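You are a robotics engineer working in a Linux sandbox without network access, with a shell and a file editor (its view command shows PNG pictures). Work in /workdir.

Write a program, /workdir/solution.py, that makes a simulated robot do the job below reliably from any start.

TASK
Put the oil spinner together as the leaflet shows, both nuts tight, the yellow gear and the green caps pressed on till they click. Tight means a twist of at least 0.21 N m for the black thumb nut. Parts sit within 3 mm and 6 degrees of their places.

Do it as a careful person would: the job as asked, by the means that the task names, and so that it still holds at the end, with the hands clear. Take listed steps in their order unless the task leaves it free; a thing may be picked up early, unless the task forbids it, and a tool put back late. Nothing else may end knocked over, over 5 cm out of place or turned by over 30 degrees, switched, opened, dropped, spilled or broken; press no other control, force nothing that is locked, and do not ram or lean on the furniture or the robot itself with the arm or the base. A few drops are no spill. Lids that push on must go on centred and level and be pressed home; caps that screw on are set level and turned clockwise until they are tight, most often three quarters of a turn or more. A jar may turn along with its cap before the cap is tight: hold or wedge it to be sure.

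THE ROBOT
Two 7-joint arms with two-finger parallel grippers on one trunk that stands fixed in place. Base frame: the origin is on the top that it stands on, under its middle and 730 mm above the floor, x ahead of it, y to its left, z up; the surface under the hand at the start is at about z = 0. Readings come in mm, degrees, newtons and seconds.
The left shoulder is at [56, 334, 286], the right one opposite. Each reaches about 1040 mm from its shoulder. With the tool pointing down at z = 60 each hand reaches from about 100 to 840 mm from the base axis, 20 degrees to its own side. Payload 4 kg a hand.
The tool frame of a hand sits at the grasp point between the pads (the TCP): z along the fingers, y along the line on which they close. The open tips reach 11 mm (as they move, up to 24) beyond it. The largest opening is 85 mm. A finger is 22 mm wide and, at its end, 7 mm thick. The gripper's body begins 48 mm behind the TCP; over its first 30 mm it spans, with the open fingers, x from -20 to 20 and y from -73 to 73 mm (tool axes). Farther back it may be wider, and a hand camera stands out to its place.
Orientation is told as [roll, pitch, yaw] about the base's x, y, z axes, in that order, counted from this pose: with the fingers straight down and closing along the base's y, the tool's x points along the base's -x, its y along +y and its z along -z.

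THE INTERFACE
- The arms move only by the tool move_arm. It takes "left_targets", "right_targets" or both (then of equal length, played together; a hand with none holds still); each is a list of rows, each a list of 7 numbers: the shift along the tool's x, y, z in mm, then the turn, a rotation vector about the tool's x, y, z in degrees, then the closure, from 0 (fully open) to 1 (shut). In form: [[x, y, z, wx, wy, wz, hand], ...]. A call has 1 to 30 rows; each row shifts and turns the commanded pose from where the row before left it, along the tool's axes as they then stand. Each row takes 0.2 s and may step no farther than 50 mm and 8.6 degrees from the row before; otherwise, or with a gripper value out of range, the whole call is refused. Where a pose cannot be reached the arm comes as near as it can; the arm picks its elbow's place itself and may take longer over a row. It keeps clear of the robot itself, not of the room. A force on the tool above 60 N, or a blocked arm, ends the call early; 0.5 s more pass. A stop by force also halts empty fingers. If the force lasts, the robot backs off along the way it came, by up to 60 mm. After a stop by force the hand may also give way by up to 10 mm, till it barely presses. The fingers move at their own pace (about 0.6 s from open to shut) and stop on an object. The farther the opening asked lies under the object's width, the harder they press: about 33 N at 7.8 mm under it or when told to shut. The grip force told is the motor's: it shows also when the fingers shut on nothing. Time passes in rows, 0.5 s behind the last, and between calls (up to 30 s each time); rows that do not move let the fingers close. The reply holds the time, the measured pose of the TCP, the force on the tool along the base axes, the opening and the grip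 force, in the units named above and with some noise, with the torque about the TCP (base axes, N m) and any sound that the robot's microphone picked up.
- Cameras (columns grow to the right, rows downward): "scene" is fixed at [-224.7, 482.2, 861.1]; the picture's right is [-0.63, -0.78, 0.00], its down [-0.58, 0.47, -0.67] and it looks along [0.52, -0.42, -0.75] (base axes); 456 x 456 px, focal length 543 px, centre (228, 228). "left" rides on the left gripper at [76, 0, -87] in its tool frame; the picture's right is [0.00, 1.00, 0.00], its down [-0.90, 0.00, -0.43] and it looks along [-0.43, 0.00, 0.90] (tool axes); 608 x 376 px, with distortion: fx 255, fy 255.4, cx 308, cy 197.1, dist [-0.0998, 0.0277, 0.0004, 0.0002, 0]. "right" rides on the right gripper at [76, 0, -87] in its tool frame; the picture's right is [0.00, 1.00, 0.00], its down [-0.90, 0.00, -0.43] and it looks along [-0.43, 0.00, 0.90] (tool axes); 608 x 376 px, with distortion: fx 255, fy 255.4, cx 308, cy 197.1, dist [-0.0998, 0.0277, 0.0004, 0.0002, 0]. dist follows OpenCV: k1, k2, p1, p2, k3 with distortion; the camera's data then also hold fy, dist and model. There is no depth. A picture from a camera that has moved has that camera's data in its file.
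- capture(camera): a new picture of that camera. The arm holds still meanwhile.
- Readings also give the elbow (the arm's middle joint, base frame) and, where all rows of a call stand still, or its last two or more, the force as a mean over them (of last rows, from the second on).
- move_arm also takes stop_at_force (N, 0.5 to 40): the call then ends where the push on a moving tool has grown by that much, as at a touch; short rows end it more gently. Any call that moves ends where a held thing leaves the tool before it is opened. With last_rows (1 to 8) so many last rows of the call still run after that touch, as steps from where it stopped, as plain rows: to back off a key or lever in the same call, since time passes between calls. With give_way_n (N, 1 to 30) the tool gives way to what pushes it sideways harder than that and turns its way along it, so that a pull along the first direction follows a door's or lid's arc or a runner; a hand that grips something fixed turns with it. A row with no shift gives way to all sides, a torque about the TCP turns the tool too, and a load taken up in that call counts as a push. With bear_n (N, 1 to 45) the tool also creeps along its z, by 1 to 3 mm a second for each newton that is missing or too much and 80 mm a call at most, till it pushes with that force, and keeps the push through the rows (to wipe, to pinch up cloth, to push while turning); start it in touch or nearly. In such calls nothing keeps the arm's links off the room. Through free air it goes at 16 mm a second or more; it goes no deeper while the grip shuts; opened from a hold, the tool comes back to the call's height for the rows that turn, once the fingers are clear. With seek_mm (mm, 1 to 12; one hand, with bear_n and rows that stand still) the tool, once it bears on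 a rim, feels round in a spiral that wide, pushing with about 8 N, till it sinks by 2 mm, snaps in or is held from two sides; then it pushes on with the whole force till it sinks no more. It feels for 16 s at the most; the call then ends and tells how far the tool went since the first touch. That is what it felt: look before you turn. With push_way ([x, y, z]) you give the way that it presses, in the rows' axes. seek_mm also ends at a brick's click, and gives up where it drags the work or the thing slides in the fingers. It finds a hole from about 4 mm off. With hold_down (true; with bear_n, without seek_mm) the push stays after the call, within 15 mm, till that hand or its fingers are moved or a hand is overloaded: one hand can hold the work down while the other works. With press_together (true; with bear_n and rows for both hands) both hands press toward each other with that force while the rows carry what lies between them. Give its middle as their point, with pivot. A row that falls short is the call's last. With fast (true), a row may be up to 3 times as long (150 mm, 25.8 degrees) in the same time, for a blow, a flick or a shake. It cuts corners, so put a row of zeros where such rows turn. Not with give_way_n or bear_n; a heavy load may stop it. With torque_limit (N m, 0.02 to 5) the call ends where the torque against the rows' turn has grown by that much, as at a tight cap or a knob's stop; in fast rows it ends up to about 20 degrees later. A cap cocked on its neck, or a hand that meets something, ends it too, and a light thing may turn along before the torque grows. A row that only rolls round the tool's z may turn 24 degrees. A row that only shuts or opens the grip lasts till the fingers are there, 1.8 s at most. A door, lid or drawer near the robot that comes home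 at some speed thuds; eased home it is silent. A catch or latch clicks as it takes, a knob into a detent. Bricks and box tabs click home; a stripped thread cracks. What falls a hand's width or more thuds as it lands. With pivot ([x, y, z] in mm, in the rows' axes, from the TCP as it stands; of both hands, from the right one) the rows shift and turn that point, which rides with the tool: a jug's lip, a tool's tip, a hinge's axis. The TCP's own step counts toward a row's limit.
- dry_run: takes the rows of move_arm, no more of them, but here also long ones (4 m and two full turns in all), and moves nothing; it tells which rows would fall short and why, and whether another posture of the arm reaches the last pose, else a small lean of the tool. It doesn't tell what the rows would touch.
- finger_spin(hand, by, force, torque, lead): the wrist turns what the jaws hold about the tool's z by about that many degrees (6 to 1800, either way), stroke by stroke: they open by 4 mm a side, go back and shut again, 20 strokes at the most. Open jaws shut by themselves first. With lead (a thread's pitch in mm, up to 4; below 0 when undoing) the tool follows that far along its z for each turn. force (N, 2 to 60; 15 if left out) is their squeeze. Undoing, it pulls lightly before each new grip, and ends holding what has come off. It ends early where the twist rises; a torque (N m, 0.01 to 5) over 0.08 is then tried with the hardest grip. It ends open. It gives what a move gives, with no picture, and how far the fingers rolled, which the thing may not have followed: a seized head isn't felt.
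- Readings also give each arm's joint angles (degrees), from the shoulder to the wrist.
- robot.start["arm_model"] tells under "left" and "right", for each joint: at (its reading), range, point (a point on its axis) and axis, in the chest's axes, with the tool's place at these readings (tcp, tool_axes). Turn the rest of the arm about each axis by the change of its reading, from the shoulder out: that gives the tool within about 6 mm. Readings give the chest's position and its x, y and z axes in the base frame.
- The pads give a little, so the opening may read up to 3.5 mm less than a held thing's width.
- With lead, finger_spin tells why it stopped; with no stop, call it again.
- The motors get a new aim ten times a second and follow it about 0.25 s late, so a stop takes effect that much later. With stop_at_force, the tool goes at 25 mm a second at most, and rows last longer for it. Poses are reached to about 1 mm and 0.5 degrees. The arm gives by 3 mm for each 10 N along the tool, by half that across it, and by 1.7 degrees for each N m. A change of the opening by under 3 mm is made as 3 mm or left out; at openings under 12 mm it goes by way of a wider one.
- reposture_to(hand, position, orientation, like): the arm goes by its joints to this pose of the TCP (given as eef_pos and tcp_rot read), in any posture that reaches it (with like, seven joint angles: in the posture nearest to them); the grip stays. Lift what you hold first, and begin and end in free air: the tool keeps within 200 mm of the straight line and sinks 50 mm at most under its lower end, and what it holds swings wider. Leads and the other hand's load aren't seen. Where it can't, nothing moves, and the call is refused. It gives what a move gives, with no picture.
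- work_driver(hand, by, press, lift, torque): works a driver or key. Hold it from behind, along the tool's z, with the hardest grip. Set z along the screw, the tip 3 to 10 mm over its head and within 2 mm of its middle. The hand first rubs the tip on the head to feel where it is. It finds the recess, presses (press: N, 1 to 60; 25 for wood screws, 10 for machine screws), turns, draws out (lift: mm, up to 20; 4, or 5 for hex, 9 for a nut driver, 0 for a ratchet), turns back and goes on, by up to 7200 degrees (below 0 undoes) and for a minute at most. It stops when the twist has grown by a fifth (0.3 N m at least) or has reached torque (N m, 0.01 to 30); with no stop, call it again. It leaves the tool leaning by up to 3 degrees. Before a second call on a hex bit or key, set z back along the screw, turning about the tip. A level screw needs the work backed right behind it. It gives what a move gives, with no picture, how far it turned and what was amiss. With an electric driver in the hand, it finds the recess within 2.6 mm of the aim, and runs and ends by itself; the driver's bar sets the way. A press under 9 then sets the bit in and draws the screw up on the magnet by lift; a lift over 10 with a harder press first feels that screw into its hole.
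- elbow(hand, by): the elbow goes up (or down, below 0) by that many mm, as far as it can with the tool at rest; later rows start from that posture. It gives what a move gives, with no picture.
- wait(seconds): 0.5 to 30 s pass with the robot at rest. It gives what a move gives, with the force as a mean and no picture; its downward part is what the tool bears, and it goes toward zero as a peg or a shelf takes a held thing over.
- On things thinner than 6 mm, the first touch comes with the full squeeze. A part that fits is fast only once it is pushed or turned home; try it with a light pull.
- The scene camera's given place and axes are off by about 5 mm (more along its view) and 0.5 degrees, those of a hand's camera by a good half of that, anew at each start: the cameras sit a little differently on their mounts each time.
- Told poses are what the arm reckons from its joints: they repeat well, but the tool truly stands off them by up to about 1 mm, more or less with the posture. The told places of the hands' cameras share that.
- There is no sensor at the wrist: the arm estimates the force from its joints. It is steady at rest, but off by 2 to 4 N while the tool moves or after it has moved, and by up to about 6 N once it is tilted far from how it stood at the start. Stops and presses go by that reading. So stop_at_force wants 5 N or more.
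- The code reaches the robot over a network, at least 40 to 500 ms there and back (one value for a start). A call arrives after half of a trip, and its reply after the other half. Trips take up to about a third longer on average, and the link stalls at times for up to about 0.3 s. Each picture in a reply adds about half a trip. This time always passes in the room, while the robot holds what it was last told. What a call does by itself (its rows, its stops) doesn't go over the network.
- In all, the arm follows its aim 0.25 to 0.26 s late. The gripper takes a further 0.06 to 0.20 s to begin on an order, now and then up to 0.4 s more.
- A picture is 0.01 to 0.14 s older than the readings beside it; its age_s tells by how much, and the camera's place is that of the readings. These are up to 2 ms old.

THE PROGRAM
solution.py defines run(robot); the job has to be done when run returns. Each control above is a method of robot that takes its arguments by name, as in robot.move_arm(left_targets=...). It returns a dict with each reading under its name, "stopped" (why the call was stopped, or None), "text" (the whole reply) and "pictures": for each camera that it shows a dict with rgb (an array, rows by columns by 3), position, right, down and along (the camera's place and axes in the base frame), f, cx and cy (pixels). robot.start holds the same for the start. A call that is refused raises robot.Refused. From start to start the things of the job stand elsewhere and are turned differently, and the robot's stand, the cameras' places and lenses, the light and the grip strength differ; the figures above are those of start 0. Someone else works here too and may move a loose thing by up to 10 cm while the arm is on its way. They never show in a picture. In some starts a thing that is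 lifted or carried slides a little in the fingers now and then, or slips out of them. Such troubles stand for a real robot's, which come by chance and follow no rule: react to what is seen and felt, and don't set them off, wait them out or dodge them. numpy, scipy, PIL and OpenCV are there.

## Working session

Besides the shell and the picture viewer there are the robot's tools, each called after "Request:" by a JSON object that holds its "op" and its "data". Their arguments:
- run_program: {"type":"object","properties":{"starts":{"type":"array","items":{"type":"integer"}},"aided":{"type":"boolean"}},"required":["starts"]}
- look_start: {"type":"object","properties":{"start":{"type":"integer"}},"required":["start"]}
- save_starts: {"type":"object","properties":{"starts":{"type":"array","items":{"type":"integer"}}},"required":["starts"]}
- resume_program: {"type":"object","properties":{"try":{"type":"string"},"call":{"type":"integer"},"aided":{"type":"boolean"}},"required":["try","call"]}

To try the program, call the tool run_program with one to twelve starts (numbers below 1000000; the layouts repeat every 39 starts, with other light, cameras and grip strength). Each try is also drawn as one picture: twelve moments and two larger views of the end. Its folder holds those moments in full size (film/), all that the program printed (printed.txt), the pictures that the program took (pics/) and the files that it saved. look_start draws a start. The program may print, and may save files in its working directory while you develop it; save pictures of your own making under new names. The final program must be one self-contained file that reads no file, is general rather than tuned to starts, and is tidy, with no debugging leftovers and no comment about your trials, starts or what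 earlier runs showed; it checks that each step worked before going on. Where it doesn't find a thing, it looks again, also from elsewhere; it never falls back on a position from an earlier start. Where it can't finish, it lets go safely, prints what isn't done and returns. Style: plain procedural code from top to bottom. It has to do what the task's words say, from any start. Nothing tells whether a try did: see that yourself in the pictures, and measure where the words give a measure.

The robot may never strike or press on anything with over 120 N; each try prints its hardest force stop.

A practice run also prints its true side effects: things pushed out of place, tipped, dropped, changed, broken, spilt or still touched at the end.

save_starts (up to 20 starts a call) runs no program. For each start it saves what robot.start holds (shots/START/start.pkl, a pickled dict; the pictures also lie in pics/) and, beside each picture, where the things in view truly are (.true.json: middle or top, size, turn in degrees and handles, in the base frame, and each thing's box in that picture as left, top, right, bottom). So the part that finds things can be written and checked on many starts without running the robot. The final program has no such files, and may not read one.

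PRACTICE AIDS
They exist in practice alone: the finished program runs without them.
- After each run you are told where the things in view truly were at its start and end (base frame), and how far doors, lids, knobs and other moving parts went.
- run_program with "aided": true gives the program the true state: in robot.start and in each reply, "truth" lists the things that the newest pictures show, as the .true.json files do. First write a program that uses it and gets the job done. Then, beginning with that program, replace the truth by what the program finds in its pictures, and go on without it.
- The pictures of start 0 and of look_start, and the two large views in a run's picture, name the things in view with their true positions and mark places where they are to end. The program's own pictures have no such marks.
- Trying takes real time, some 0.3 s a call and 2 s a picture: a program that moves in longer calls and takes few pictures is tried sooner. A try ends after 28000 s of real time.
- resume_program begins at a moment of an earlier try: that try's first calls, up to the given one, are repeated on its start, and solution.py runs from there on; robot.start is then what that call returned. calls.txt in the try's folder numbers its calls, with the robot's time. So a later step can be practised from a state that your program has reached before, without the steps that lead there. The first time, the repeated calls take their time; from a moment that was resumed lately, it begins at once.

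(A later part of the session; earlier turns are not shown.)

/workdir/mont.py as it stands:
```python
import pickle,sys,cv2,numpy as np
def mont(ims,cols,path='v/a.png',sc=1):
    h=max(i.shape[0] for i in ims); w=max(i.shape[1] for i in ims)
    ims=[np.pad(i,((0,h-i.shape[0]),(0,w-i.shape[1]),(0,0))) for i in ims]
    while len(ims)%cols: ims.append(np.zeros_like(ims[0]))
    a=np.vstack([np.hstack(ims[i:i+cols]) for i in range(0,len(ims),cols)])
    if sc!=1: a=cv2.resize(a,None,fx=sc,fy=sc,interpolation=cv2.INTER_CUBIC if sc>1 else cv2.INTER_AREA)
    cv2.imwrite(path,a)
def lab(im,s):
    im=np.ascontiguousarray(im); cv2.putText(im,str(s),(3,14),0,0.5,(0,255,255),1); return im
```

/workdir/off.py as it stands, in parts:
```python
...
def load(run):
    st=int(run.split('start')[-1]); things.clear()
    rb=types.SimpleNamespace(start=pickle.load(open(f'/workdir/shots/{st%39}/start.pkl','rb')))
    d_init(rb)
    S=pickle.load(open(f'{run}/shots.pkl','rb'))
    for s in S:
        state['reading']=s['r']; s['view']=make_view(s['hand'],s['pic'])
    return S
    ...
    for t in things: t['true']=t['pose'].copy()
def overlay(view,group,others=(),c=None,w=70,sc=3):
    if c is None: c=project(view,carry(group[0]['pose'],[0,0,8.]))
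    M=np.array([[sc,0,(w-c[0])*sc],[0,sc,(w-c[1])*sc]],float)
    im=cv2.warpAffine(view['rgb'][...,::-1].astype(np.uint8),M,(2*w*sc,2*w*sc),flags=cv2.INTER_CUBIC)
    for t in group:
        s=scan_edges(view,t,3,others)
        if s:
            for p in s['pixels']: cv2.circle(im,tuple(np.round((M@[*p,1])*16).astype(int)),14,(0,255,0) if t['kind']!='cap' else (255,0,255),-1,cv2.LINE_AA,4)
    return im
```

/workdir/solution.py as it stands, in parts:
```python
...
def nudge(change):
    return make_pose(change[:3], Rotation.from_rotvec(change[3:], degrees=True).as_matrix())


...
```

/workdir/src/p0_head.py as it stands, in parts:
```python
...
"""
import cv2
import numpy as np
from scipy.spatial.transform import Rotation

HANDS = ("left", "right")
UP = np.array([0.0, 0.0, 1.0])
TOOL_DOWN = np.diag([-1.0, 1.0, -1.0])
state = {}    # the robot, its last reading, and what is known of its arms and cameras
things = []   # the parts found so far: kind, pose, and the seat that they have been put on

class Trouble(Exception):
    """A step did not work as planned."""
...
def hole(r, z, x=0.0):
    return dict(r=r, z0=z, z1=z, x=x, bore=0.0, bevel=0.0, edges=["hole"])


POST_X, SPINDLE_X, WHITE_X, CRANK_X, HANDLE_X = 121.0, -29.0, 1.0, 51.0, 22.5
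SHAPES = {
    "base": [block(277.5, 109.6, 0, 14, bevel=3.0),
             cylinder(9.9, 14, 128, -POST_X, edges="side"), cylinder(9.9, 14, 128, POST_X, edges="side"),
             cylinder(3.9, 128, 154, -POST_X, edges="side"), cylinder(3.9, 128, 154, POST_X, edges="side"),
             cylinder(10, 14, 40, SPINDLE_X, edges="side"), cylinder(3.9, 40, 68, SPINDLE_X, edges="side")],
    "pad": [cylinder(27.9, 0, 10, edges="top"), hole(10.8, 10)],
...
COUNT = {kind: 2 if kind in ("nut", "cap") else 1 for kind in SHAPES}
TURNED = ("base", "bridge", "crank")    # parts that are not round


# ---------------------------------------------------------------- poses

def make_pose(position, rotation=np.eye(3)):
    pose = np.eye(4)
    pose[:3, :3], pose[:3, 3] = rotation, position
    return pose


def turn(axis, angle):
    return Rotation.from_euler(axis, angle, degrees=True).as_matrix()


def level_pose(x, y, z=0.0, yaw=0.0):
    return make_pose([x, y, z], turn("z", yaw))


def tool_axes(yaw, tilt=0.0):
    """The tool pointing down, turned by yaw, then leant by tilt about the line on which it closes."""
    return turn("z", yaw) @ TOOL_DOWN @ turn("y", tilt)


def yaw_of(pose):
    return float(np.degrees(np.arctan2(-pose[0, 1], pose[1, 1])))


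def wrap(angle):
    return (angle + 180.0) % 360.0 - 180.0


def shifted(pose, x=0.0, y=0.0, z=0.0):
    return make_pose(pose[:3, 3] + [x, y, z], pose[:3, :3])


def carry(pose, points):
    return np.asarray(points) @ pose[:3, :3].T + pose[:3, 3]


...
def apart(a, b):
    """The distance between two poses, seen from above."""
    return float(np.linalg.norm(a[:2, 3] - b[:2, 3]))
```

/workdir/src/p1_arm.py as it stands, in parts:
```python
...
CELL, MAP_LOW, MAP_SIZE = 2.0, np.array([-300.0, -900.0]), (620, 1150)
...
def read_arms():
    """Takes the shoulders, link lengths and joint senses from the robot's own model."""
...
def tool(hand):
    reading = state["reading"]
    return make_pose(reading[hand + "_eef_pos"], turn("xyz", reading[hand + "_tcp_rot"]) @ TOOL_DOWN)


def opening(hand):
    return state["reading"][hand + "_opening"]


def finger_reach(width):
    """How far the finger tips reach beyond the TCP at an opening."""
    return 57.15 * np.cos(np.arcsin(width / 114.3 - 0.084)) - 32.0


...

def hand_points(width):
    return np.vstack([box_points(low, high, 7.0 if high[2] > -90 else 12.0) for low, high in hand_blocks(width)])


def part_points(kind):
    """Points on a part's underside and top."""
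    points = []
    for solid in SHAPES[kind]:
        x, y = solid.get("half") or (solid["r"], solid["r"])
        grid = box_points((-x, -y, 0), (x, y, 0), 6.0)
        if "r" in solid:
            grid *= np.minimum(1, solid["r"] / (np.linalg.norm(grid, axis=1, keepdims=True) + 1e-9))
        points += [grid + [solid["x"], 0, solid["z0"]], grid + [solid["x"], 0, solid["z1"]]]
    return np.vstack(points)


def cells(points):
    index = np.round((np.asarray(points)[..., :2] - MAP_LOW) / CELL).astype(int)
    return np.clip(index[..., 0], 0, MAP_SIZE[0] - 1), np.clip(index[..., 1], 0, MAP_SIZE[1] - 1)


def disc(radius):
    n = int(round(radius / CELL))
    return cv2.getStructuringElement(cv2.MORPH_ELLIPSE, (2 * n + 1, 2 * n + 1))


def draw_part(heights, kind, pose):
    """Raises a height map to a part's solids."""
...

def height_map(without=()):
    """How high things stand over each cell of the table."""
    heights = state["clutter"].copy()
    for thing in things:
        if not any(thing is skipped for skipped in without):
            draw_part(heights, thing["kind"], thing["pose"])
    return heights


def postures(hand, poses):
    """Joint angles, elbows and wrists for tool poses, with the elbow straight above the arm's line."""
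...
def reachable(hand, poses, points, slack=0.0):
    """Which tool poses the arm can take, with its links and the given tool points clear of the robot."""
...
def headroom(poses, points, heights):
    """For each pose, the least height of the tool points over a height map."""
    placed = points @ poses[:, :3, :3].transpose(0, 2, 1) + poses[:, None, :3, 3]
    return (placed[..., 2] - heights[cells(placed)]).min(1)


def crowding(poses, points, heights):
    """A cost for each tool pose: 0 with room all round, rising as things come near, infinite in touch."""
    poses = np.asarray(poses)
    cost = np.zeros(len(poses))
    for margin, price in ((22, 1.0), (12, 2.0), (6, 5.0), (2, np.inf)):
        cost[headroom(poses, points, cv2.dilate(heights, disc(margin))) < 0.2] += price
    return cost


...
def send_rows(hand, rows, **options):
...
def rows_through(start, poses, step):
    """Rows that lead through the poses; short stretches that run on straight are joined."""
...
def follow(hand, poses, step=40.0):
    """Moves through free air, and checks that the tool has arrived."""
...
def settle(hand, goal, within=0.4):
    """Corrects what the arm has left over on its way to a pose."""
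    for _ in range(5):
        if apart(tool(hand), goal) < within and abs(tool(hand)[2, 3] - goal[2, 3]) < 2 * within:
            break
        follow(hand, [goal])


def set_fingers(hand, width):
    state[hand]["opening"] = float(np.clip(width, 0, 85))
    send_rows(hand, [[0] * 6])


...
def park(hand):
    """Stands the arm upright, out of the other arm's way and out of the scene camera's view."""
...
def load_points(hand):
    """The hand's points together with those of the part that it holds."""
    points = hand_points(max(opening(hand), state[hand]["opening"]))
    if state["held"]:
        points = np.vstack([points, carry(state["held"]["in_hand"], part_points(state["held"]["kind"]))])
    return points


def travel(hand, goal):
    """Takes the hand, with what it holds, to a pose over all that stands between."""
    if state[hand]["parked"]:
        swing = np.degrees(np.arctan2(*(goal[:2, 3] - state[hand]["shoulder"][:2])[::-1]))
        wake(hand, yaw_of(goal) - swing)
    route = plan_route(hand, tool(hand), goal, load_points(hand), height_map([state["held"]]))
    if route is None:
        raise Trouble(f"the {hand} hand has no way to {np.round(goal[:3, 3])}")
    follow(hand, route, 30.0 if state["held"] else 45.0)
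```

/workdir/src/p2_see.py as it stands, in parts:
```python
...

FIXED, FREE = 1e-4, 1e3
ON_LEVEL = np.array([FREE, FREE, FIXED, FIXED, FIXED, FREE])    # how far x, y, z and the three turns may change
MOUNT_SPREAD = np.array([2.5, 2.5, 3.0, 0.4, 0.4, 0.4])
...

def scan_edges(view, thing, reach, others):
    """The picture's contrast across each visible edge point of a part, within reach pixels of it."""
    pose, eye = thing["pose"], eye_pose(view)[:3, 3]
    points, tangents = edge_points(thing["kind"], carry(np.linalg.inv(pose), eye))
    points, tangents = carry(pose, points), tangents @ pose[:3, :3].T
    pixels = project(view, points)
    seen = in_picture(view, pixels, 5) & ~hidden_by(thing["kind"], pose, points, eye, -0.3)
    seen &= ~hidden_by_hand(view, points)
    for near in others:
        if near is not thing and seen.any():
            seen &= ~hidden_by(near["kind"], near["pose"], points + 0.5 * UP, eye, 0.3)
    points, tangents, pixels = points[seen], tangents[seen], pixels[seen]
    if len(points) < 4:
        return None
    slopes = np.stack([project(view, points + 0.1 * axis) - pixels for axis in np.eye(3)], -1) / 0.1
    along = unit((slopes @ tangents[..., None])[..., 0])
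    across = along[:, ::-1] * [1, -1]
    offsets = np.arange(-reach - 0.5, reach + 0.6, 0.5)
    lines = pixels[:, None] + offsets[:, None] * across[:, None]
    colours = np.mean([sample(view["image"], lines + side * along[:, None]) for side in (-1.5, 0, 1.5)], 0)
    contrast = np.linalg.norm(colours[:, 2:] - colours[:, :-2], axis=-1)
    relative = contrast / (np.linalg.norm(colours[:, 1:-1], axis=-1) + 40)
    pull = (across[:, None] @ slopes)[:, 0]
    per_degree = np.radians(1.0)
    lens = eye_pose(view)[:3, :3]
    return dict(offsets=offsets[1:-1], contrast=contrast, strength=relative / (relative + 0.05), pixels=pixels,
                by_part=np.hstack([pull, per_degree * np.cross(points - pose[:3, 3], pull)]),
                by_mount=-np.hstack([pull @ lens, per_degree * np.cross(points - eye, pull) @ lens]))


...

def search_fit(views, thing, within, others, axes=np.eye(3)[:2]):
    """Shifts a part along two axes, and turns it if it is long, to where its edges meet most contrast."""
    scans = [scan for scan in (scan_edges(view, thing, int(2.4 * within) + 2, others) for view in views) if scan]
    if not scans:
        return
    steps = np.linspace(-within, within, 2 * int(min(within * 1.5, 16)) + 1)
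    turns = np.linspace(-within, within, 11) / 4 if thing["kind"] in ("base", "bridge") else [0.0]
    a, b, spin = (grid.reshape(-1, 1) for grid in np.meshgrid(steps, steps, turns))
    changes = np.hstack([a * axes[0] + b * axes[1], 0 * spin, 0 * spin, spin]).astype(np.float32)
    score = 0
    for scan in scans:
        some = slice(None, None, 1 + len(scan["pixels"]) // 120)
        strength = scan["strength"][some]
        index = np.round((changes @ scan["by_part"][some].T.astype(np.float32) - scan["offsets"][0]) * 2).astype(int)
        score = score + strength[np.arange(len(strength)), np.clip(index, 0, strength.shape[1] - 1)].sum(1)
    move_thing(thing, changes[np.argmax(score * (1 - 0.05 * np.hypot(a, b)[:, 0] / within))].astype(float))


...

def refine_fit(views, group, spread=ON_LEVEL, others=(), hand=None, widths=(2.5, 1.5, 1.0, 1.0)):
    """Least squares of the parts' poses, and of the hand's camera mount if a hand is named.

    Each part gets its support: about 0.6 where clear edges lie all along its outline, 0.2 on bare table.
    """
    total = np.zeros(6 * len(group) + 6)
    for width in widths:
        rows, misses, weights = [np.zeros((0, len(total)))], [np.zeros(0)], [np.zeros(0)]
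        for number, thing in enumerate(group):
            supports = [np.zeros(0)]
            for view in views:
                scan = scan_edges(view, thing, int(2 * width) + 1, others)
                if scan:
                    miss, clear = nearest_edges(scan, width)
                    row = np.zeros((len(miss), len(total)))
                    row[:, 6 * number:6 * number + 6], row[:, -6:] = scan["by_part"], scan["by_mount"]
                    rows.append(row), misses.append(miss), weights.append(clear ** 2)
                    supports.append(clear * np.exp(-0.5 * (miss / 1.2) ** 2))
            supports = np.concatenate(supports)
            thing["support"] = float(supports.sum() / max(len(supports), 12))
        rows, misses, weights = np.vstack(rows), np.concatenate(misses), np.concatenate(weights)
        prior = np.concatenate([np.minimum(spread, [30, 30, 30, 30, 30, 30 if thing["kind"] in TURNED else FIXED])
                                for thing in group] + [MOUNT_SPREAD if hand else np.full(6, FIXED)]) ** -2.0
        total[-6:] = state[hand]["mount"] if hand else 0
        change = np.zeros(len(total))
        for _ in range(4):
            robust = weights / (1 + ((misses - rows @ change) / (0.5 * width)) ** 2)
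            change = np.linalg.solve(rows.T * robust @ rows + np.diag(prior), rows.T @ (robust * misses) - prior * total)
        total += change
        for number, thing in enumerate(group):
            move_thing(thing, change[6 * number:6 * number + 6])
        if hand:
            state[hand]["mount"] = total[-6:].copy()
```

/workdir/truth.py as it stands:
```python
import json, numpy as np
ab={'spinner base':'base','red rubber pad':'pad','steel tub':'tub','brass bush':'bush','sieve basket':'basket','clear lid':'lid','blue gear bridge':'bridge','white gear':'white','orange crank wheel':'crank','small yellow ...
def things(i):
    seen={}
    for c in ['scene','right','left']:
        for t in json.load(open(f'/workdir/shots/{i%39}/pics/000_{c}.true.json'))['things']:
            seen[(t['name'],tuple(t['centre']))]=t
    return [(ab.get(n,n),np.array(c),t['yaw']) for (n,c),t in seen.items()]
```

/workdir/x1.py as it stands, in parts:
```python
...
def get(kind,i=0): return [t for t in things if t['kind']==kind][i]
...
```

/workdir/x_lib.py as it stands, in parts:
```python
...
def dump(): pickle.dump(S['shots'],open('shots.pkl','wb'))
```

View /workdir/v/a.png

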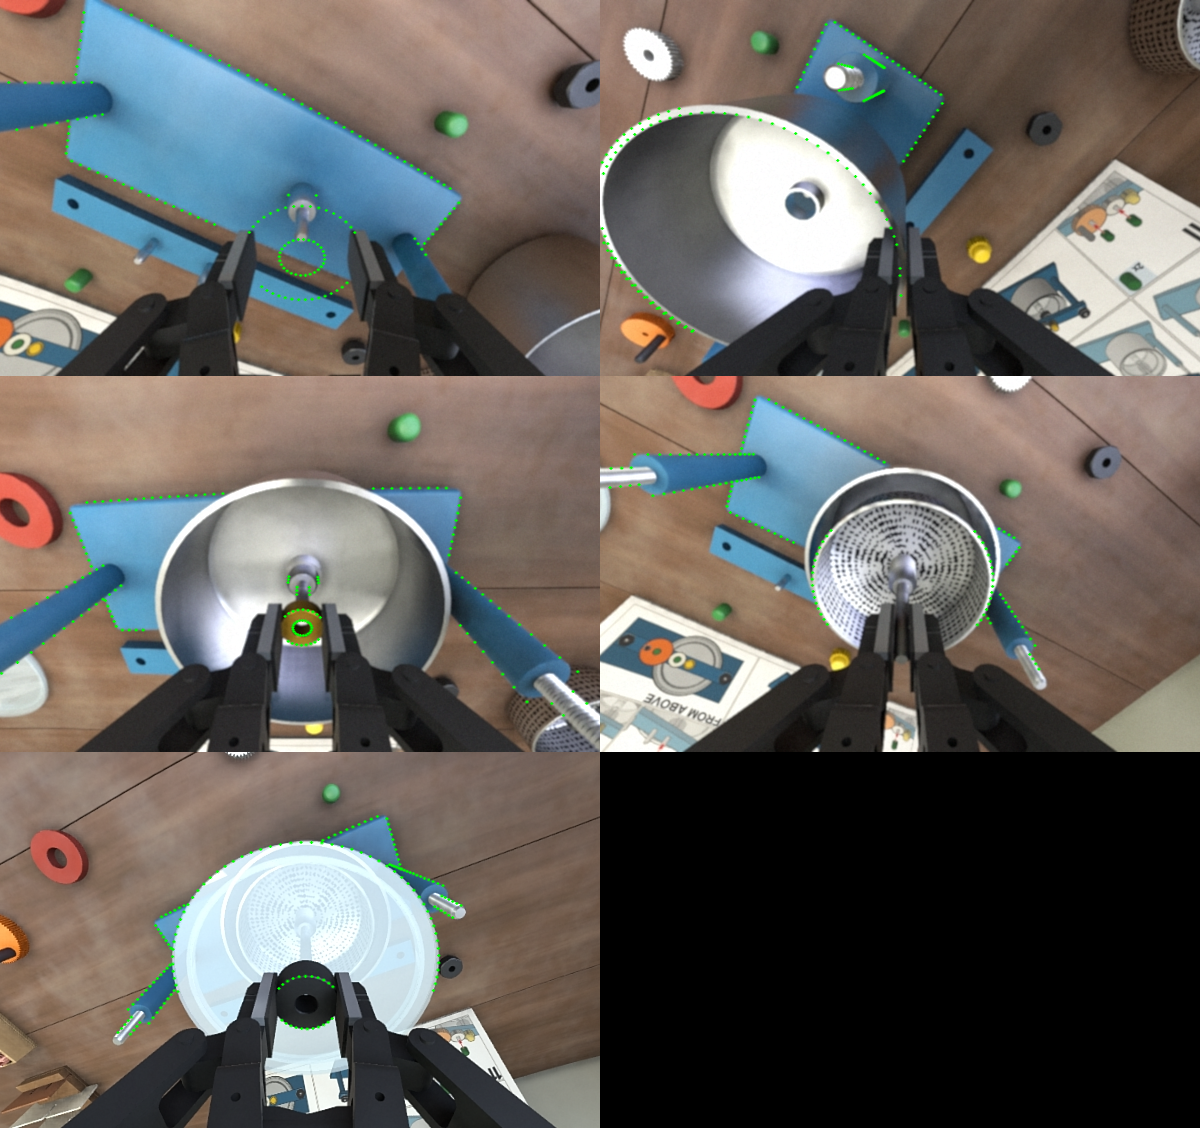

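```bash
cd /workdir && python3 - <<'E'
import re
p=open('src/p0_head.py').read()
p=p.replace('''import cv2
import numpy as np''','''from functools import lru_cache
from itertools import product

import cv2
import numpy as np''')
p=p.replace('''def shifted(pose, x=0.0, y=0.0, z=0.0):
    return make_pose(pose[:3, 3] + [x, y, z], pose[:3, :3])
''','''def shifted(pose, x=0.0, y=0.0, z=0.0):
    return level_pose(x, y, z) @ pose
''')
open('src/p0_head.py','w').write(p)

p=open('src/p1_arm.py').read()
p=p.replace('''def hand_points(width):''','''@lru_cache(None)
def hand_points(width):''')
p=p.replace('''def part_points(kind):''','''@lru_cache(None)
def part_points(kind):''')
p=p.replace('''def crowding(poses, points, heights):
    """A cost for each tool pose: 0 with room all round, rising as things come near, infinite in touch."""
    poses = np.asarray(poses)
    cost = np.zeros(len(poses))
    for margin, price in ((22, 1.0), (12, 2.0), (6, 5.0), (2, np.inf)):
        cost[headroom(poses, points, cv2.dilate(heights, disc(margin))) < 0.2] += price
    return cost
''','''def margins(heights):
    """A height map widened by several margins, each with the price of coming that near."""
    return [(cv2.dilate(heights, disc(margin)), price) for margin, price in ((22, 1), (12, 2), (6, 5), (2, np.inf))]


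def crowding(poses, points, room):
    """A cost for each pose: 0 with room all round, rising as things come near the points, infinite in touch."""
    cost, near = np.zeros(len(poses)), np.arange(len(poses))
    for heights, price in room:
        near = near[headroom(poses[near], points, heights) < 0.2]
        cost[near] += price
    return cost
''')
p=p.replace('''    points = hand_points(max(opening(hand), state[hand]["opening"]))''','''    points = hand_points(round(max(opening(hand), state[hand]["opening"])))''')
open('src/p1_arm.py','w').write(p)

p=open('src/p2_see.py').read()
p=p.replace('''FIXED, FREE = 1e-4, 1e3
''','''FIXED, FREE = 1e-3, 30.0
''')
p=p.replace('''def refine_fit(views, group, spread=ON_LEVEL, others=(), hand=None, widths=(2.5, 1.5, 1.0, 1.0)):
    """Least squares of the parts' poses, and of the hand's camera mount if a hand is named.

    Each part gets its support: about 0.6 where clear edges lie all along its outline, 0.2 on bare table.
    """
    total = np.zeros(6 * len(group) + 6)
''','''def refine_fit(views, group, spread=ON_LEVEL, axes=np.eye(3), hand=None, widths=(2.5, 1.5, 1.0, 1.0)):
    """Least squares of the parts' poses, and of the hand's camera mount if a hand is named.

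    The spread tells how far a part may shift along and turn about the axes. Each part gets its support:
    about 0.6 where clear edges lie all along its outline, 0.2 on bare table.
    """
    total = np.zeros(6 * len(group) + 6)
    both = np.kron(np.eye(2), axes)
    prior = block_diag(*[both / np.square(spread) @ both.T] * len(group),
                       np.diag((MOUNT_SPREAD if hand else np.full(6, FIXED)) ** -2.0))
''')
p=p.replace('''        prior = np.concatenate([np.minimum(spread, [30, 30, 30, 30, 30, 30 if thing["kind"] in TURNED else FIXED])
                                for thing in group] + [MOUNT_SPREAD if hand else np.full(6, FIXED)]) ** -2.0
''','')
p=p.replace("rows + np.diag(prior), rows.T @ (robust * misses) - prior * total)","rows + prior, rows.T @ (robust * misses) - prior @ total)")
p=p.replace("scan_edges(view, thing, int(2 * width) + 1, others)","scan_edges(view, thing, int(2 * width) + 1)")
p=p.replace("def scan_edges(view, thing, reach, others):","def scan_edges(view, thing, reach):")
p=p.replace("    for near in others:\n","    for near in things:\n")
p=p.replace("def search_fit(views, thing, within, others, axes=np.eye(3)[:2]):","def search_fit(views, thing, within, axes=np.eye(3)[:2]):")
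p=p.replace("int(2.4 * within) + 2, others)","int(2.4 * within) + 2)")
open('src/p2_see.py','w').write(p)
p=open('src/p0_head.py').read()
p=p.replace("from scipy.spatial.transform import Rotation","from scipy.linalg import block_diag\nfrom scipy.spatial.transform import Rotation")
open('src/p0_head.py','w').write(p)
p=open('off.py').read()
p=p.replace("def overlay(view,group,others=(),c=None","def overlay(view,group,c=None").replace("scan_edges(view,t,3,others)","scan_edges(view,t,3)")
open('off.py','w').write(p)
E
cat > src/p4_plan.py <<'E'


# ---------------------------------------------------------------- choosing the hand, the hold and the place

GRIPS = {    # the width between the pads, and the height of the finger tips over the part's underside
    "pad": (56, 1.5), "tub": (3, 52), "bush": (22, 1.5), "basket": (8, 70), "lid": (32, 12), "bridge": (32, 1.5),
    "nut": (30, 4), "yellow": (22, 3), "white": (34, 1.5), "crank": (62, 1.5), "cap": (16, 4)}
TUB_WALL, HOVER = 69.3, 50.0
ALL_TURNS = tuple(range(0, 360, 15))


def open_width(kind):
    return GRIPS[kind][0] + (20 if kind in ("tub", "basket") else 14)


def holds(kind, tilts):
    """The ways to hold a part: a price, and the part's pose in the tool frame."""
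    width, tip = GRIPS[kind]
    offsets = dict(tub=[(0, TUB_WALL), (0, -TUB_WALL)], bridge=[(x, 0) for x in (0, -30, 30, -60, 60, -85, 85)])
    yaws = dict(bridge=(0, 180), crank=(0, 180, 30, -30, 150, -150, 55, -55, 125, -125))
    for tilt, (x, y), yaw in product(tilts, offsets.get(kind, [(0, 0)]), yaws.get(kind, [0])):
        axes = tool_axes(yaw, tilt)
        tips = np.array([x, y, tip + 11 * abs(np.sin(np.radians(tilt)))])
        price = abs(tilt) / 2.5 + abs(x) / 6 + abs(np.sin(np.radians(yaw)))
        yield price, np.linalg.inv(make_pose(tips - finger_reach(width) * axes[:, 2], axes))


def rate_tools(hand, tools, width, rise, room):
    """The cost of tool poses that are entered from so far above: for crowding and for a strained arm."""
    points, cost = hand_points(width), np.full(len(tools), np.inf)
    good = reachable(hand, tools, points) & reachable(hand, shifted(tools, z=rise), points)
    if good.any():
        joints = postures(hand, tools[good])[0]
        strain = abs(joints[:, 6]) / 200 + np.maximum(0, abs(joints[:, 3] - 85) - 50) / 8
        cost[good] = crowding(tools[good], points, room) + strain + state["whim"] * state["dice"].random(good.sum())
    return cost


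def rate_hold(hand, kind, pose, in_hand, rise, room):
    """The cost of holding a part so at a pose, and that pose; a round part is turned to suit the hand."""
    poses = np.array([pose @ level_pose(0, 0, 0, yaw) for yaw in ([0] if kind in TURNED else ALL_TURNS)])
    cost = rate_tools(hand, poses @ np.linalg.inv(in_hand), open_width(kind), rise, room)
    return cost.min(), poses[cost.argmin()]


def seat_pose(step):
    carrier = the(step["on"])["pose"]
    return level_pose(*carry(carrier, [step["x"], 0, 0])[:2], step["seat"], yaw_of(carrier))


def rate_seat(hand, step, in_hand, room):
    return rate_hold(hand, step["kind"], seat_pose(step), in_hand, step["top"] - step["seat"] + 10, room)


def ways_to_take(kind, pose, tilts, room):
    """All ways to take a part from where it lies, the cheapest first: cost, hand, hold, the part's pose."""
    ways = []
    for hand, (price, in_hand) in product(HANDS, list(holds(kind, tilts))):
        cost, turned = rate_hold(hand, kind, pose, in_hand, HOVER, room)
        if np.isfinite(cost):
            ways.append((cost + price + 0.7 * state[hand]["parked"], hand, in_hand, turned))
    return sorted(ways, key=lambda way: way[0])


def way_to_seat(step, pose, room):
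    """The cheapest way for one hand to take a part from a pose to its seat; its cost is infinite if there is none."""
    tilts = (0,) if step["kind"] in ("bridge", "nut", "yellow", "cap") else (0, 8, -8)
    seat_room, best = margins(height_map(planned=STEPS.index(step))), (np.inf, None, None, None)
    for cost, hand, in_hand, turned in ways_to_take(step["kind"], pose, tilts, room):
        if cost < best[0]:
            total = cost + rate_seat(hand, step, in_hand, seat_room)[0] / 2
            best = (total, hand, in_hand, turned) if total < best[0] else best
    return best


def free_spots(thing, heights):
    """Poses on the bare table where a part has room, the nearest and roomiest first."""
    blocked = np.maximum(heights, np.where(state["table"], 0, 5)).astype(np.float32)
    clearance = cv2.distanceTransform((blocked == 0).astype(np.uint8), cv2.DIST_L2, 5) * CELL
    spots = np.argwhere(clearance[::12, ::12] > 30) * 12 * CELL + MAP_LOW
    yaws = range(0, 360, 30) if thing["kind"] in TURNED else [0]
    poses = np.array([level_pose(x, y, 0, yaw) for (x, y), yaw in product(spots, yaws)]).reshape(-1, 4, 4)
    outline = part_points(thing["kind"])[::3] * [1, 1, 0] + 0.5 * UP
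    cost = 3 * crowding(poses, outline, margins(cv2.dilate(blocked, disc(8))))
    cost += np.linalg.norm(poses[:, :2, 3] - thing["pose"][:2, 3], axis=1) / 150
    cost += 60 / clearance[cells(poses[:, :3, 3])]
    return poses[np.argsort(cost)[:np.isfinite(cost).sum()]]


def way_to_spot(thing, step, ways):
    """One of the ways to hold a part, and a free spot where it can be set down so and be taken well later."""
    heights = height_map([thing], planned=len(STEPS))
    room, best, tried = margins(heights), (np.inf, None, None), 0
    seat_room = margins(height_map(planned=STEPS.index(step)))
    takers = [hand for hand in HANDS
              if any(np.isfinite(rate_seat(hand, step, in_hand, seat_room)[0])
                     for _, in_hand in holds(thing["kind"], (0, 8, -8)))]
    for spot in free_spots(thing, heights):
        reach = {hand: np.linalg.norm(spot[:2, 3] - state[hand]["shoulder"][:2]) for hand in HANDS}
        if not any(280 < reach[hand] < 680 for hand in takers or HANDS):
            continue
        for way in ways[:12]:
            put, pose = rate_hold(way[1], thing["kind"], spot, way[2], HOVER, room)
            if np.isfinite(put):
                total = way[0] - ways[0][0] + put + min(way_to_seat(step, spot, room)[0], 50) + 0.1 * tried
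                best = (total, way, pose) if total < best[0] else best
                tried += 1
                break
        if best[0] < 5 + 0.3 * tried or tried > 30:
            break
    if best[1] is None:
        raise Trouble(f"there is no free spot for the {NAMES[thing['kind']]}")
    return best[1:]
E
```

```text
(no output)
```

```bash
cd /workdir && python3 - <<'E'
p=open('src/p0_head.py').read()
p=p.replace('''TURNED = ("base", "bridge", "crank")    # parts that are not round
''','''TURNED = ("base", "bridge", "crank")    # parts that are not round
NAMES = dict(base="base", pad="red pad", tub="steel tub", bush="brass bush", basket="sieve basket", lid="lid",
             bridge="gear bridge", nut="thumb nut", yellow="yellow gear", white="white gear", crank="crank wheel",
             cap="green cap")

# The leaflet's steps: the part, what carries it and where along that, the height of its underside
# when it is home, and the height of the peg that it goes over.
STEPS = [dict(zip(("kind", "on", "x", "seat", "top"), row)) for row in (
    ("pad", "base", SPINDLE_X, 14, 68), ("tub", "base", SPINDLE_X, 24, 68), ("bush", "base", SPINDLE_X, 40, 68),
    ("basket", "base", SPINDLE_X, 50, 68), ("lid", "base", SPINDLE_X, 92, 150), ("bridge", "base", 0.0, 128, 154),
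    ("nut", "base", -POST_X, 140, 154), ("nut", "base", POST_X, 140, 154), ("yellow", "bridge", SPINDLE_X, 140, 150),
    ("white", "bridge", WHITE_X, 140, 166), ("crank", "bridge", CRANK_X, 140, 166),
    ("cap", "bridge", WHITE_X, 152, 166), ("cap", "bridge", CRANK_X, 152, 166))]


def the(kind):
    return next(thing for thing in things if thing["kind"] == kind)


def carrier(step):
    """The part whose peg a step uses; the base stands in for the bridge until that is on."""
    return the(step["on"]) if the(step["on"])["step"] else the("base")


def seat_pose(step):
    pose = carrier(step)["pose"]
    return level_pose(*carry(pose, [step["x"], 0, 0])[:2], step["seat"], yaw_of(pose))
''')
p=p.replace("kind, pose, and the seat that they have been put on","kind, pose, and the step that has put them on")
open('src/p0_head.py','w').write(p)
p=open('src/p1_arm.py').read()
p=p.replace('''def height_map(without=()):
    """How high things stand over each cell of the table."""
    heights = state["clutter"].copy()
    for thing in things:
        if not any(thing is skipped for skipped in without):
            draw_part(heights, thing["kind"], thing["pose"])
    return heights
''','''def height_map(without=None, planned=0):
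    """How high things stand over each cell of the table, with so many steps taken as done."""
    heights = state["clutter"].copy()
    for thing in things:
        if thing is not without:
            draw_part(heights, thing["kind"], thing["pose"])
    for step in STEPS[:planned]:
        draw_part(heights, step["kind"], seat_pose(step))
    return heights
''')
p=p.replace('height_map([state["held"]])','height_map(state["held"])')
open('src/p1_arm.py','w').write(p)
p=open('src/p4_plan.py').read()
p=p.replace('''def seat_pose(step):
    carrier = the(step["on"])["pose"]
    return level_pose(*carry(carrier, [step["x"], 0, 0])[:2], step["seat"], yaw_of(carrier))


''','')
p=p.replace('''def way_to_seat(step, pose, room):''','''def way_to_seat(step, pose, room, seat_room):''')
p=p.replace('''    seat_room, best = margins(height_map(planned=STEPS.index(step))), (np.inf, None, None, None)
''','''    best = np.inf, None, None, None
''')
p=p.replace("height_map([thing], planned=len(STEPS))","height_map(thing, len(STEPS))").replace("height_map(planned=STEPS.index(step))","height_map(thing, STEPS.index(step))")
p=p.replace("way_to_seat(step, spot, room)[0]","way_to_seat(step, spot, room, seat_room)[0]")
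open('src/p4_plan.py','w').write(p)
E
cat > src/p5_hand.py <<'E'


# ---------------------------------------------------------------- taking, setting down and putting on

IN_HAND = np.array([0.8, 0.4, 1.5, 0.2, 1.0, 0.2])    # how far a held part may have slid and turned, in tool axes
CLEAR = 0.36                                          # the least support of a part that is really there


def view_pose(hand, point, height, yaw):
    """The tool pose nearest to a yaw from which the camera sees a point well, the TCP so high above it."""
    yaws = np.array(ALL_TURNS)
    tools = np.array([make_pose(point + height * UP - 25 * tool_axes(a)[:, 0], tool_axes(a)) for a in yaws])
    cost = rate_tools(hand, tools, 85, 0, margins(height_map())) + abs(wrap(yaws - yaw)) / 30
    return tools[cost.argmin()] if np.isfinite(cost.min()) else None


def calibrate(hand):
    """Finds how the hand's camera really sits, from views round one of the long parts."""
    if state[hand]["calibrated"]:
        return
    for thing in (the("bridge"), the("base")):
        top = carry(thing["pose"], [0, 0, 38 if thing["kind"] == "bridge" else 100])
        poses = [view_pose(hand, top, height, yaw) for yaw, height in ((0, 110), (120, 110), (240, 110), (60, 230))]
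        if sum(pose is not None for pose in poses) >= 3:
            break
    views = []
    for pose in poses:
        if pose is not None:
            state[hand]["opening"] = 85.0
            travel(hand, pose)
            views.append(look(hand))
    if views:
        before = state[hand]["mount"]
        refine_fit(views, [thing], hand=hand, widths=(6, 6, 4, 3, 2, 1.5, 1, 1))
        if thing["support"] < CLEAR:
            state[hand]["mount"] = before
            lose(thing)
    state[hand]["calibrated"] = True


def lose(thing):
    thing["lost"] = True
    raise Trouble(f"the {NAMES[thing['kind']]} is not where it was")


def measure(view, thing, within):
    """Fits a standing part to a new picture; what is mounted on it moves along."""
    before = thing["pose"]
    search_fit([view], thing, within)
    refine_fit([view], [thing])
    if thing["support"] < CLEAR:
        thing["pose"] = before
        lose(thing if not thing["step"] else the("base"))
    for mounted in things:
        if mounted is not thing and mounted["step"] and thing["kind"] in ("base", mounted["step"]["on"]):
            mounted["pose"] = thing["pose"] @ np.linalg.inv(before) @ mounted["pose"]


def holding(hand):
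    """Whether the fingers press on something as wide as the held part."""
    width = GRIPS[state["held"]["kind"]][0]
    return max(width - 5, 1.5) < opening(hand) < width + 3 and state["reading"][hand + "_grasp_force"] > 8


def held_pose(hand):
    return tool(hand) @ state["held"]["in_hand"]


def check_hold(hand, view):
    """Measures how the held part sits in the fingers now."""
    thing = state["held"]
    thing["pose"] = held_pose(hand)
    if not holding(hand):
        raise Trouble(f"the {NAMES[thing['kind']]} has slipped from the fingers")
    refine_fit([view], [thing], IN_HAND, tool(hand)[:3, :3], widths=(4, 2.5, 1.5, 1, 1))
    if thing["support"] < CLEAR - 0.05:
        raise Trouble(f"the {NAMES[thing['kind']]} has shifted in the fingers")
    thing["in_hand"] = np.linalg.inv(tool(hand)) @ thing["pose"]


def lower(hand, depth, step=1.5, force=6):
    """Goes straight down by a depth, or till something is touched; tells whether something was."""
    rows = rows_through(tool(hand), [shifted(tool(hand), z=-depth)], step)
    return bool(send_rows(hand, rows, stop_at_force=force)["stopped"])


def rise(hand, height, step=10.0):
    follow(hand, [shifted(tool(hand), z=height)], step)


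def take(thing, way):
    _, hand, in_hand, thing["pose"] = way
    width = GRIPS[thing["kind"]][0]
    state[hand]["opening"] = 85.0
    travel(hand, shifted(thing["pose"] @ np.linalg.inv(in_hand), z=HOVER))
    measure(look(hand), thing, 6)
    grasp = thing["pose"] @ np.linalg.inv(in_hand)
    set_fingers(hand, open_width(thing["kind"]))
    settle(hand, shifted(grasp, z=HOVER), 1.0)
    if lower(hand, HOVER - 4, 5.0, 12):
        lose(thing)
    settle(hand, grasp)
    set_fingers(hand, max(width - 9, 0))
    thing["in_hand"] = in_hand.copy()
    thing["in_hand"][[0, 2], 3] = (np.linalg.inv(tool(hand)) @ thing["pose"])[[0, 2], 3]
    state["held"] = thing
    if not holding(hand):
        let_go(hand)
        lose(thing)
    rise(hand, 30)
    check_hold(hand, look(hand))


def let_go(hand):
    thing = state["held"]
    thing["pose"] = held_pose(hand)
    set_fingers(hand, max(GRIPS[thing["kind"]][0], opening(hand)) + 12)
    state["held"] = None
    rise(hand, 25)


def set_down(hand, pose):
    thing = state["held"]
    travel(hand, shifted(pose @ np.linalg.inv(thing["in_hand"]), z=25))
    lower(hand, 35, 2.0)
    let_go(hand)
    thing["pose"] = level_pose(*thing["pose"][:2, 3], 0, yaw_of(thing["pose"]))


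def move_aside(thing, step, room):
    """Takes a part to a free spot from where it can go straight to its seat."""
    ways = ways_to_take(thing["kind"], thing["pose"], (0, 10, -10, 20, -20, 30, -30, 40, -40), room)
    if not ways:
        raise Trouble(f"no hand can take the {NAMES[thing['kind']]}")
    way, spot = way_to_spot(thing, step, ways)
    calibrate(way[1])
    take(thing, way)
    set_down(way[1], spot)


def bring_over(hand, step):
    """Carries the held part to just above its peg, and aims by a picture taken there."""
    thing = state["held"]
    cost, pose = rate_seat(hand, step, thing["in_hand"], margins(height_map(thing)))
    if not np.isfinite(cost):
        raise Trouble(f"the {hand} hand has no room at the {NAMES[thing['kind']]}'s seat")
    on_seat = np.linalg.inv(seat_pose(step)) @ shifted(pose, z=step["top"] - step["seat"] + 8)
    travel(hand, seat_pose(step) @ on_seat @ np.linalg.inv(thing["in_hand"]))
    view = look(hand)
    check_hold(hand, view)
    measure(view, carrier(step), 5)
    settle(hand, seat_pose(step) @ on_seat @ np.linalg.inv(thing["in_hand"]))


def push_way(hand):
    return (-UP @ tool(hand)[:3, :3]).tolist()


def slide_on(hand, step, home):
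    """Lowers the held part over its peg down to a height; where it lands on a rim, it feels for the hole."""
    for _ in range(4):
        lower(hand, held_pose(hand)[2, 3] - step["seat"] + 5)
        if held_pose(hand)[2, 3] < home:
            return
        send_rows(hand, [[0] * 6] * 2, bear_n=10, seek_mm=4, push_way=push_way(hand))
        if held_pose(hand)[2, 3] < home:
            return
    raise Trouble(f"the {NAMES[step['kind']]} does not go over its peg")


def screw_on(hand, step):
    lower(hand, 20)
    for _ in range(3):
        command("finger_spin", hand=hand, by=1500, force=20, torque=0.3, lead=1.5)
        look(hand)
    state["held"]["pose"], state["held"] = seat_pose(step), None
    state[hand]["opening"] = opening(hand)
    rise(hand, 25)


def press_on(hand, step):
    slide_on(hand, step, step["top"] - 1)
    send_rows(hand, [[0] * 6] * 15, bear_n=30)
    let_go(hand)


def check_seated(hand, thing, step):
    """Looks whether the part sits on its seat."""
    rise(hand, max(0, step["top"] + 45 - tool(hand)[2, 3]) + 5, 30)
    set_fingers(hand, 85)
    view = look(hand)
    thing["pose"] = level_pose(*seat_pose(step)[:3, 3], yaw_of(thing["pose"]))
    refine_fit([view], [thing], np.array([2, 2, 2, 1, 1, 3]))
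    off = np.linalg.norm(thing["pose"][:3, 3] - seat_pose(step)[:3, 3])
    print(thing["kind"], "seated?", round(thing["support"], 2), (thing["pose"][:3, 3] - seat_pose(step)[:3, 3]).round(1))
    thing["pose"] = level_pose(*thing["pose"][:2, 3], step["seat"], yaw_of(thing["pose"]))
    thing["step"] = step


def do_step(step):
    thing = next(thing for thing in things if thing["kind"] == step["kind"] and not thing["step"])
    for _ in range(3):
        room, seat_room = margins(height_map(thing)), margins(height_map(thing, STEPS.index(step)))
        way = way_to_seat(step, thing["pose"], room, seat_room)
        if np.isfinite(way[0]) and (step["kind"] != "bridge" or abs(way[2][0, 3]) < 40):
            break
        move_aside(thing, step, room)
    else:
        raise Trouble(f"no hand can bring the {NAMES[step['kind']]} to its seat")
    hand = way[1]
    calibrate(hand)
    take(thing, way)
    bring_over(hand, step)
    if step["kind"] == "nut":
        screw_on(hand, step)
    elif step["kind"] in ("yellow", "cap"):
        press_on(hand, step)
    else:
        slide_on(hand, step, step["seat"] + 3)
        let_go(hand)
    check_seated(hand, thing, step)


def clear_base():
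    """Moves away the parts that the tub and lid would overhang."""
    for step in STEPS[2:]:
        for thing in things:
            if thing["kind"] == step["kind"] and apart(thing["pose"], seat_pose(STEPS[0])) < 200:
                later = margins(height_map(thing, STEPS.index(step)))
                now = margins(height_map(thing))
                costs = [[*(way[0] for way in ways_to_take(thing["kind"], thing["pose"], (0, 15, -15), room)), 99][0]
                         for room in (now, later)]
                if costs[1] > costs[0] + 4.5:
                    move_aside(thing, step, now)
E
cat > d_common.py <<'E'


# ---- dev only
import pickle, time, builtins
AB={'spinner base':'base','red rubber pad':'pad','steel tub':'tub','brass bush':'bush','sieve basket':'basket','clear lid':'lid','blue gear bridge':'bridge','white gear':'white','orange crank wheel':'crank','small yellow gear':'yellow','black thumb nut':'nut','green axle cap':'cap','leaflet':'leaf'}
SHOTS=[]; DEV=dict(log=None,n=0)
def d_init(robot):
    state.update(robot=robot, reading=robot.start, held=None, clutter=np.zeros(MAP_SIZE,np.float32), table=np.zeros(MAP_SIZE,bool), whim=0.0, dice=np.random.default_rng(0))
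    read_arms()
def d_truth(tr):
    for t in tr:
        k=AB.get(t['name'])
        if k in SHAPES:
            p=level_pose(t['centre'][0],t['centre'][1],t['foot_top_z'][0],t['yaw'])
            if not any(x['kind']==k and (COUNT[k]==1 or apart(x['pose'],p)<5) for x in things): things.append(dict(kind=k,pose=p,step=None,lost=False))
        elif k=='leaf':
            state['leaf']=t['centre']
            X,Y=np.meshgrid(MAP_LOW[0]+CELL*np.arange(MAP_SIZE[0]),MAP_LOW[1]+CELL*np.arange(MAP_SIZE[1]),indexing='ij')
            h=np.clip((X-t['centre'][0]+110)*1.75,0,270)*(abs(Y-t['centre'][1])<220)
            state['clutter']=np.maximum(state['clutter'],h).astype(np.float32)
            state['table']=(X>90)&(X<520)&(abs(Y-t['centre'][1])<420)&(h==0)
def log(*a):
    if DEV['log']: builtins.print(*a,file=DEV['log'],flush=True)
def d_hook():
    global command, look, print
    DEV['log']=open('log.txt','w'); _command=command; _look=look
    def print(*a): log('##',*a)
    def command(name,**k):
        import sys
        r=_command(name,**k); DEV['n']+=1; DEV['last']=r
        h=k.get('hand') or ('left' if 'left_targets' in k else 'right')
        f=sys._getframe(1); st=[]
        while f and len(st)<4: st.append(f.f_code.co_name); f=f.f_back
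        st=[s for s in st if s not in('send_rows','look','_look')]
        if name!='capture':
            extra=[l for l in r['text'].split('\n') if not l.startswith(('t:','left_','right_','chest'))]
            if extra or st[0] not in('follow','raise_elbow','reposture'):
                log(DEV['n'],'t%.0f'%r['t'],'/'.join(st[:2]),h[0],r[h+'_eef_pos'],'F',r[h+'_force'],'op',r[h+'_opening'],r[h+'_grasp_force'],('z=%.1f'%held_pose(h)[2,3] if state['held'] else ''),[e[:230] for e in extra] or '')
        return r
    def look(cam):
        import sys
        v=_look(cam); r=DEV['last']; tag=sys._getframe(1).f_code.co_name
        SHOTS.append(dict(tag=tag,n=DEV['n'],hand=cam,pic=r['pictures'][cam],r={k:x for k,x in state['reading'].items() if k not in('pictures','text','arm_model','truth')},truth=r.get('truth'),things=pickle.loads(pickle.dumps(things)),held=state['held'] and state['held']['kind'],mounts={h:state[h]['mount'].copy() for h in HANDS}))
        if state['held'] and r.get('truth'):
            k=state['held']['kind']; p=held_pose(cam)
            c=[t for t in r['truth'] if AB.get(t['name'])==k]
            if c:
                t=min(c,key=lambda t:np.hypot(*(t['centre'][:2]-p[:2,3])))
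                log('     true-believed',k,((np.array([*t['centre'][:2],t['foot_top_z'][0]])-p[:3,3])@tool(cam)[:3,:3]).round(1),'tilt',t['tilt'])
        return v
def d_dump(): pickle.dump(SHOTS,open('shots.pkl','wb'))
E
cat > x1.py <<'E'
def run(robot):
    d_init(robot); d_truth(robot.start['truth']); d_hook()
    try:
        for h in HANDS: park(h)
        look('scene'); d_truth(SHOTS[-1]['truth'])
        clear_base()
        for step in STEPS:
            for attempt in range(3):
                try:
                    log('== STEP',step['kind']); do_step(step); break
                except Trouble as e:
                    log('TROUBLE',e); h=[h for h in HANDS if not state[h]['parked']][0]
                    if state['held']: raise
                    rise(h,100); look(h)
                    for t in things:
                        if t['lost']:
                            c=min((x for x in SHOTS[-1]['truth'] if AB.get(x['name'])==t['kind']),key=lambda x:np.hypot(*(np.array(x['centre'][:2])-t['pose'][:2,3])))
                            log('refound',t['kind'],t['pose'][:2,3],c['centre'],t['support']); t['pose']=level_pose(*c['centre'][:2],0,c['yaw']); t['lost']=False
        for h in HANDS: park(h)
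    finally:
        d_dump()
E
cat > mk.sh <<'E'
#!/bin/sh
cd /workdir && cat src/p*.py d_common.py $1 > solution.py && python3 -m py_compile solution.py
E
chmod +x mk.sh && ./mk.sh x1.py
cat > sim.py <<'E'
# kinematic dry run of the planner over all layouts
exec(open('off.py').read())
import json,time
class Fake:
    class Refused(Exception): pass
def fake_command(name,**k):
    r=state['reading']; r.update(stopped=None,text='')
    h=k.get('hand') or ('left' if 'left_targets' in k else 'right'); P=tool(h)
    if name=='move_arm':
        for row in k[h+'_targets']:
            P=P@nudge(np.array(row[:6])); w=85*(1-row[6])
        r[h+'_opening']=max(w,GRIPS[FK['k']][0]) if w<GRIPS[FK['k']][0] else w; r[h+'_grasp_force']=25
    elif name=='reposture_to': P=make_pose(k['position'],turn('xyz',k['orientation'])@TOOL_DOWN)
    r[h+'_eef_pos']=P[:3,3]; r[h+'_tcp_rot']=Rotation.from_matrix(P[:3,:3]@TOOL_DOWN).as_euler('xyz',degrees=True)
    j,e,w=postures(h,P[None]); r[h+'_elbow']=e[0]; r[h+'_joint angles']=j[0]
    return r
FK={'k':'pad'}
command=fake_command; look=lambda c:None; measure=lambda *a:None; check_hold=lambda *a:None
def refine_fit(views,group,*a,**k):
    for t in group: t['support']=0.7
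_take=take
def take(thing,way):
    FK['k']=thing['kind']; tilt=np.degrees(np.arccos(-way[2][2,2])); OUT.append('%s:%s%.0f%s'%(thing['kind'],way[1][0],way[0],'/t%d'%round(tilt) if tilt>1 else '')); _take(thing,way)
_sd=set_down
def set_down(h,p): OUT[-1]+='>(%d,%d)'%tuple(p[:2,3]); _sd(h,p)
def lower(hand,depth,step=1.5,force=6):
    follow(hand,[shifted(tool(hand),z=-(depth-(10 if step==2.0 else 5 if step==1.5 else 0)))]); return False
print=lambda *a:None
def setup(i):
    things.clear(); rb=Fake(); rb.start=pickle.load(open(f'shots/{i}/start.pkl','rb')); d_init(rb); state['reading']=dict(rb.start)
    for c in ['scene','right','left']: d_truth(json.load(open(f'shots/{i}/pics/000_{c}.true.json'))['things'])
if __name__=='__main__':
  for i in map(int,sys.argv[1:]):
    setup(i); OUT=[]; t0=time.time()
    try:
        for h in HANDS: park(h)
        clear_base(); OUT.append('|')
        for step in STEPS:
            if not any(t['kind']==step['kind'] and not t['step'] for t in things): OUT.append('NO-'+step['kind']); continue
            do_step(step)
        for h in HANDS: park(h)
    except Trouble as e: OUT.append('FAIL '+str(e))
    builtins.print(i,'%.0fs'%(time.time()-t0),' '.join(OUT),flush=True)
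E
python3 sim.py 0 3
```

```text
0 8s bridge:l9>(132,-132) | pad:l0 tub:l0 bush:l1 basket:l0 lid:r1 bridge:l1 nut:r1 nut:r1 yellow:r2 white:r1 crank:l1 cap:r4 cap:r3
3 9s bridge:r2>(252,-108) | pad:l1 tub:l0 bush:l9/t20>(156,60) bush:l1 basket:l0 lid:l1 bridge:l0 nut:l9/t20>(300,492) nut:l1 nut:l2 yellow:l1 white:l1 crank:l2 cap:r2 cap:r2
```

Request:
{"op": "run_program", "data": {"starts": [0], "aided": true}}

```text
start 0: the program crashed; ended at 883 s after 423 calls; force stops 0; side effects: none; picture: runs/013_start0/film.png
truly, at the start (base frame, mm): spinner base middle [312.0, 24.0, 77.0], turned -89.0 degrees; red rubber pad middle [222.0, -201.0, 5.0], turned 47.0 degrees; steel tub middle [297.0, 314.0, 37.0], turned 72.0 degrees; brass bush middle [200.0, -94.0, 5.0], turned -28.0 degrees; sieve basket middle [486.0, 345.0, 50.0], turned 106.0 degrees; clear lid middle [431.0, -299.0, 13.0], turned 8.0 degrees; blue gear bridge middle [409.0, 18.0, 19.0], turned -90.0 degrees; white gear middle [140.0, 57.0, 6.0], turned -161.0 degrees; orange crank wheel middle [200.0, -327.0, 23.0], turned 20.0 degrees; small yellow gear middle [492.0, 63.0, 12.0], turned -114.0 degrees; black thumb nut middle [153.0, 178.0, 8.0], turned -109.0 degrees; black thumb nut middle [452.0, 196.0, 8.0], turned -67.0 degrees; green axle cap middle [218.0, 117.0, 9.0], turned -2.0 degrees; green axle cap middle [498.0, -91.0, 9.0], turned 94.0 degrees; leaflet middle [634.0, 10.0, 133.0], turned -90.0 degrees
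truly, at the end (base frame, mm): spinner base middle [312.0, 24.0, 77.0], turned -89.0 degrees; steel tub middle [312.0, 53.0, 61.0], turned -14.0 degrees; sieve basket middle [312.0, 53.0, 100.0], turned 56.0 degrees; clear lid middle [312.0, 54.0, 105.0], turned 65.0 degrees; blue gear bridge middle [313.0, 24.0, 141.0], turned -89.0 degrees; white gear middle [313.0, 23.0, 140.0], turned -105.0 degrees; orange crank wheel middle [314.0, -26.0, 157.0], turned -88.0 degrees; small yellow gear middle [312.0, 53.0, 147.0], turned 168.0 degrees; black thumb nut middle [188.0, 119.0, 8.0], turned -67.0 degrees; black thumb nut middle [315.0, -97.0, 142.0], turned -90.0 degrees; green axle cap middle [349.0, 52.0, 110.0], turned 101.0 degrees; green axle cap middle [498.0, -91.0, 9.0], turned 94.0 degrees
Traceback (most recent call last):
  File "solution.py", line 1138, in run
    log('== STEP',step['kind']); do_step(step); break
                                 ~~~~~~~^^^^^^
  File "solution.py", line 1050, in do_step
    move_aside(thing, step, room)
    ~~~~~~~~~~^^^^^^^^^^^^^^^^^^^
  File "solution.py", line 977, in move_aside
    raise Trouble(f"no hand can take the {NAMES[thing['kind']]}")
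<run_path>.Trouble: no hand can take the green cap

During handling of the above exception, another exception occurred:

Traceback (most recent call last):
  File "solution.py", line 1142, in run
    rise(h,100); look(h)
    ~~~~^^^^^^^
  File "solution.py", line 931, in rise
    follow(hand, [shifted(tool(hand), z=height)], step)
    ~~~~~~^^^^^^^^^^^^^^^^^^^^^^^^^^^^^^^^^^^^^^^^^^^^^
  File "solution.py", line 425, in follow
    raise Trouble(f"the {hand} hand did not arrive ({reply['stopped'] or 'out of reach'})")
<run_path>.Trouble: the right hand did not arrive (out of reach)
```

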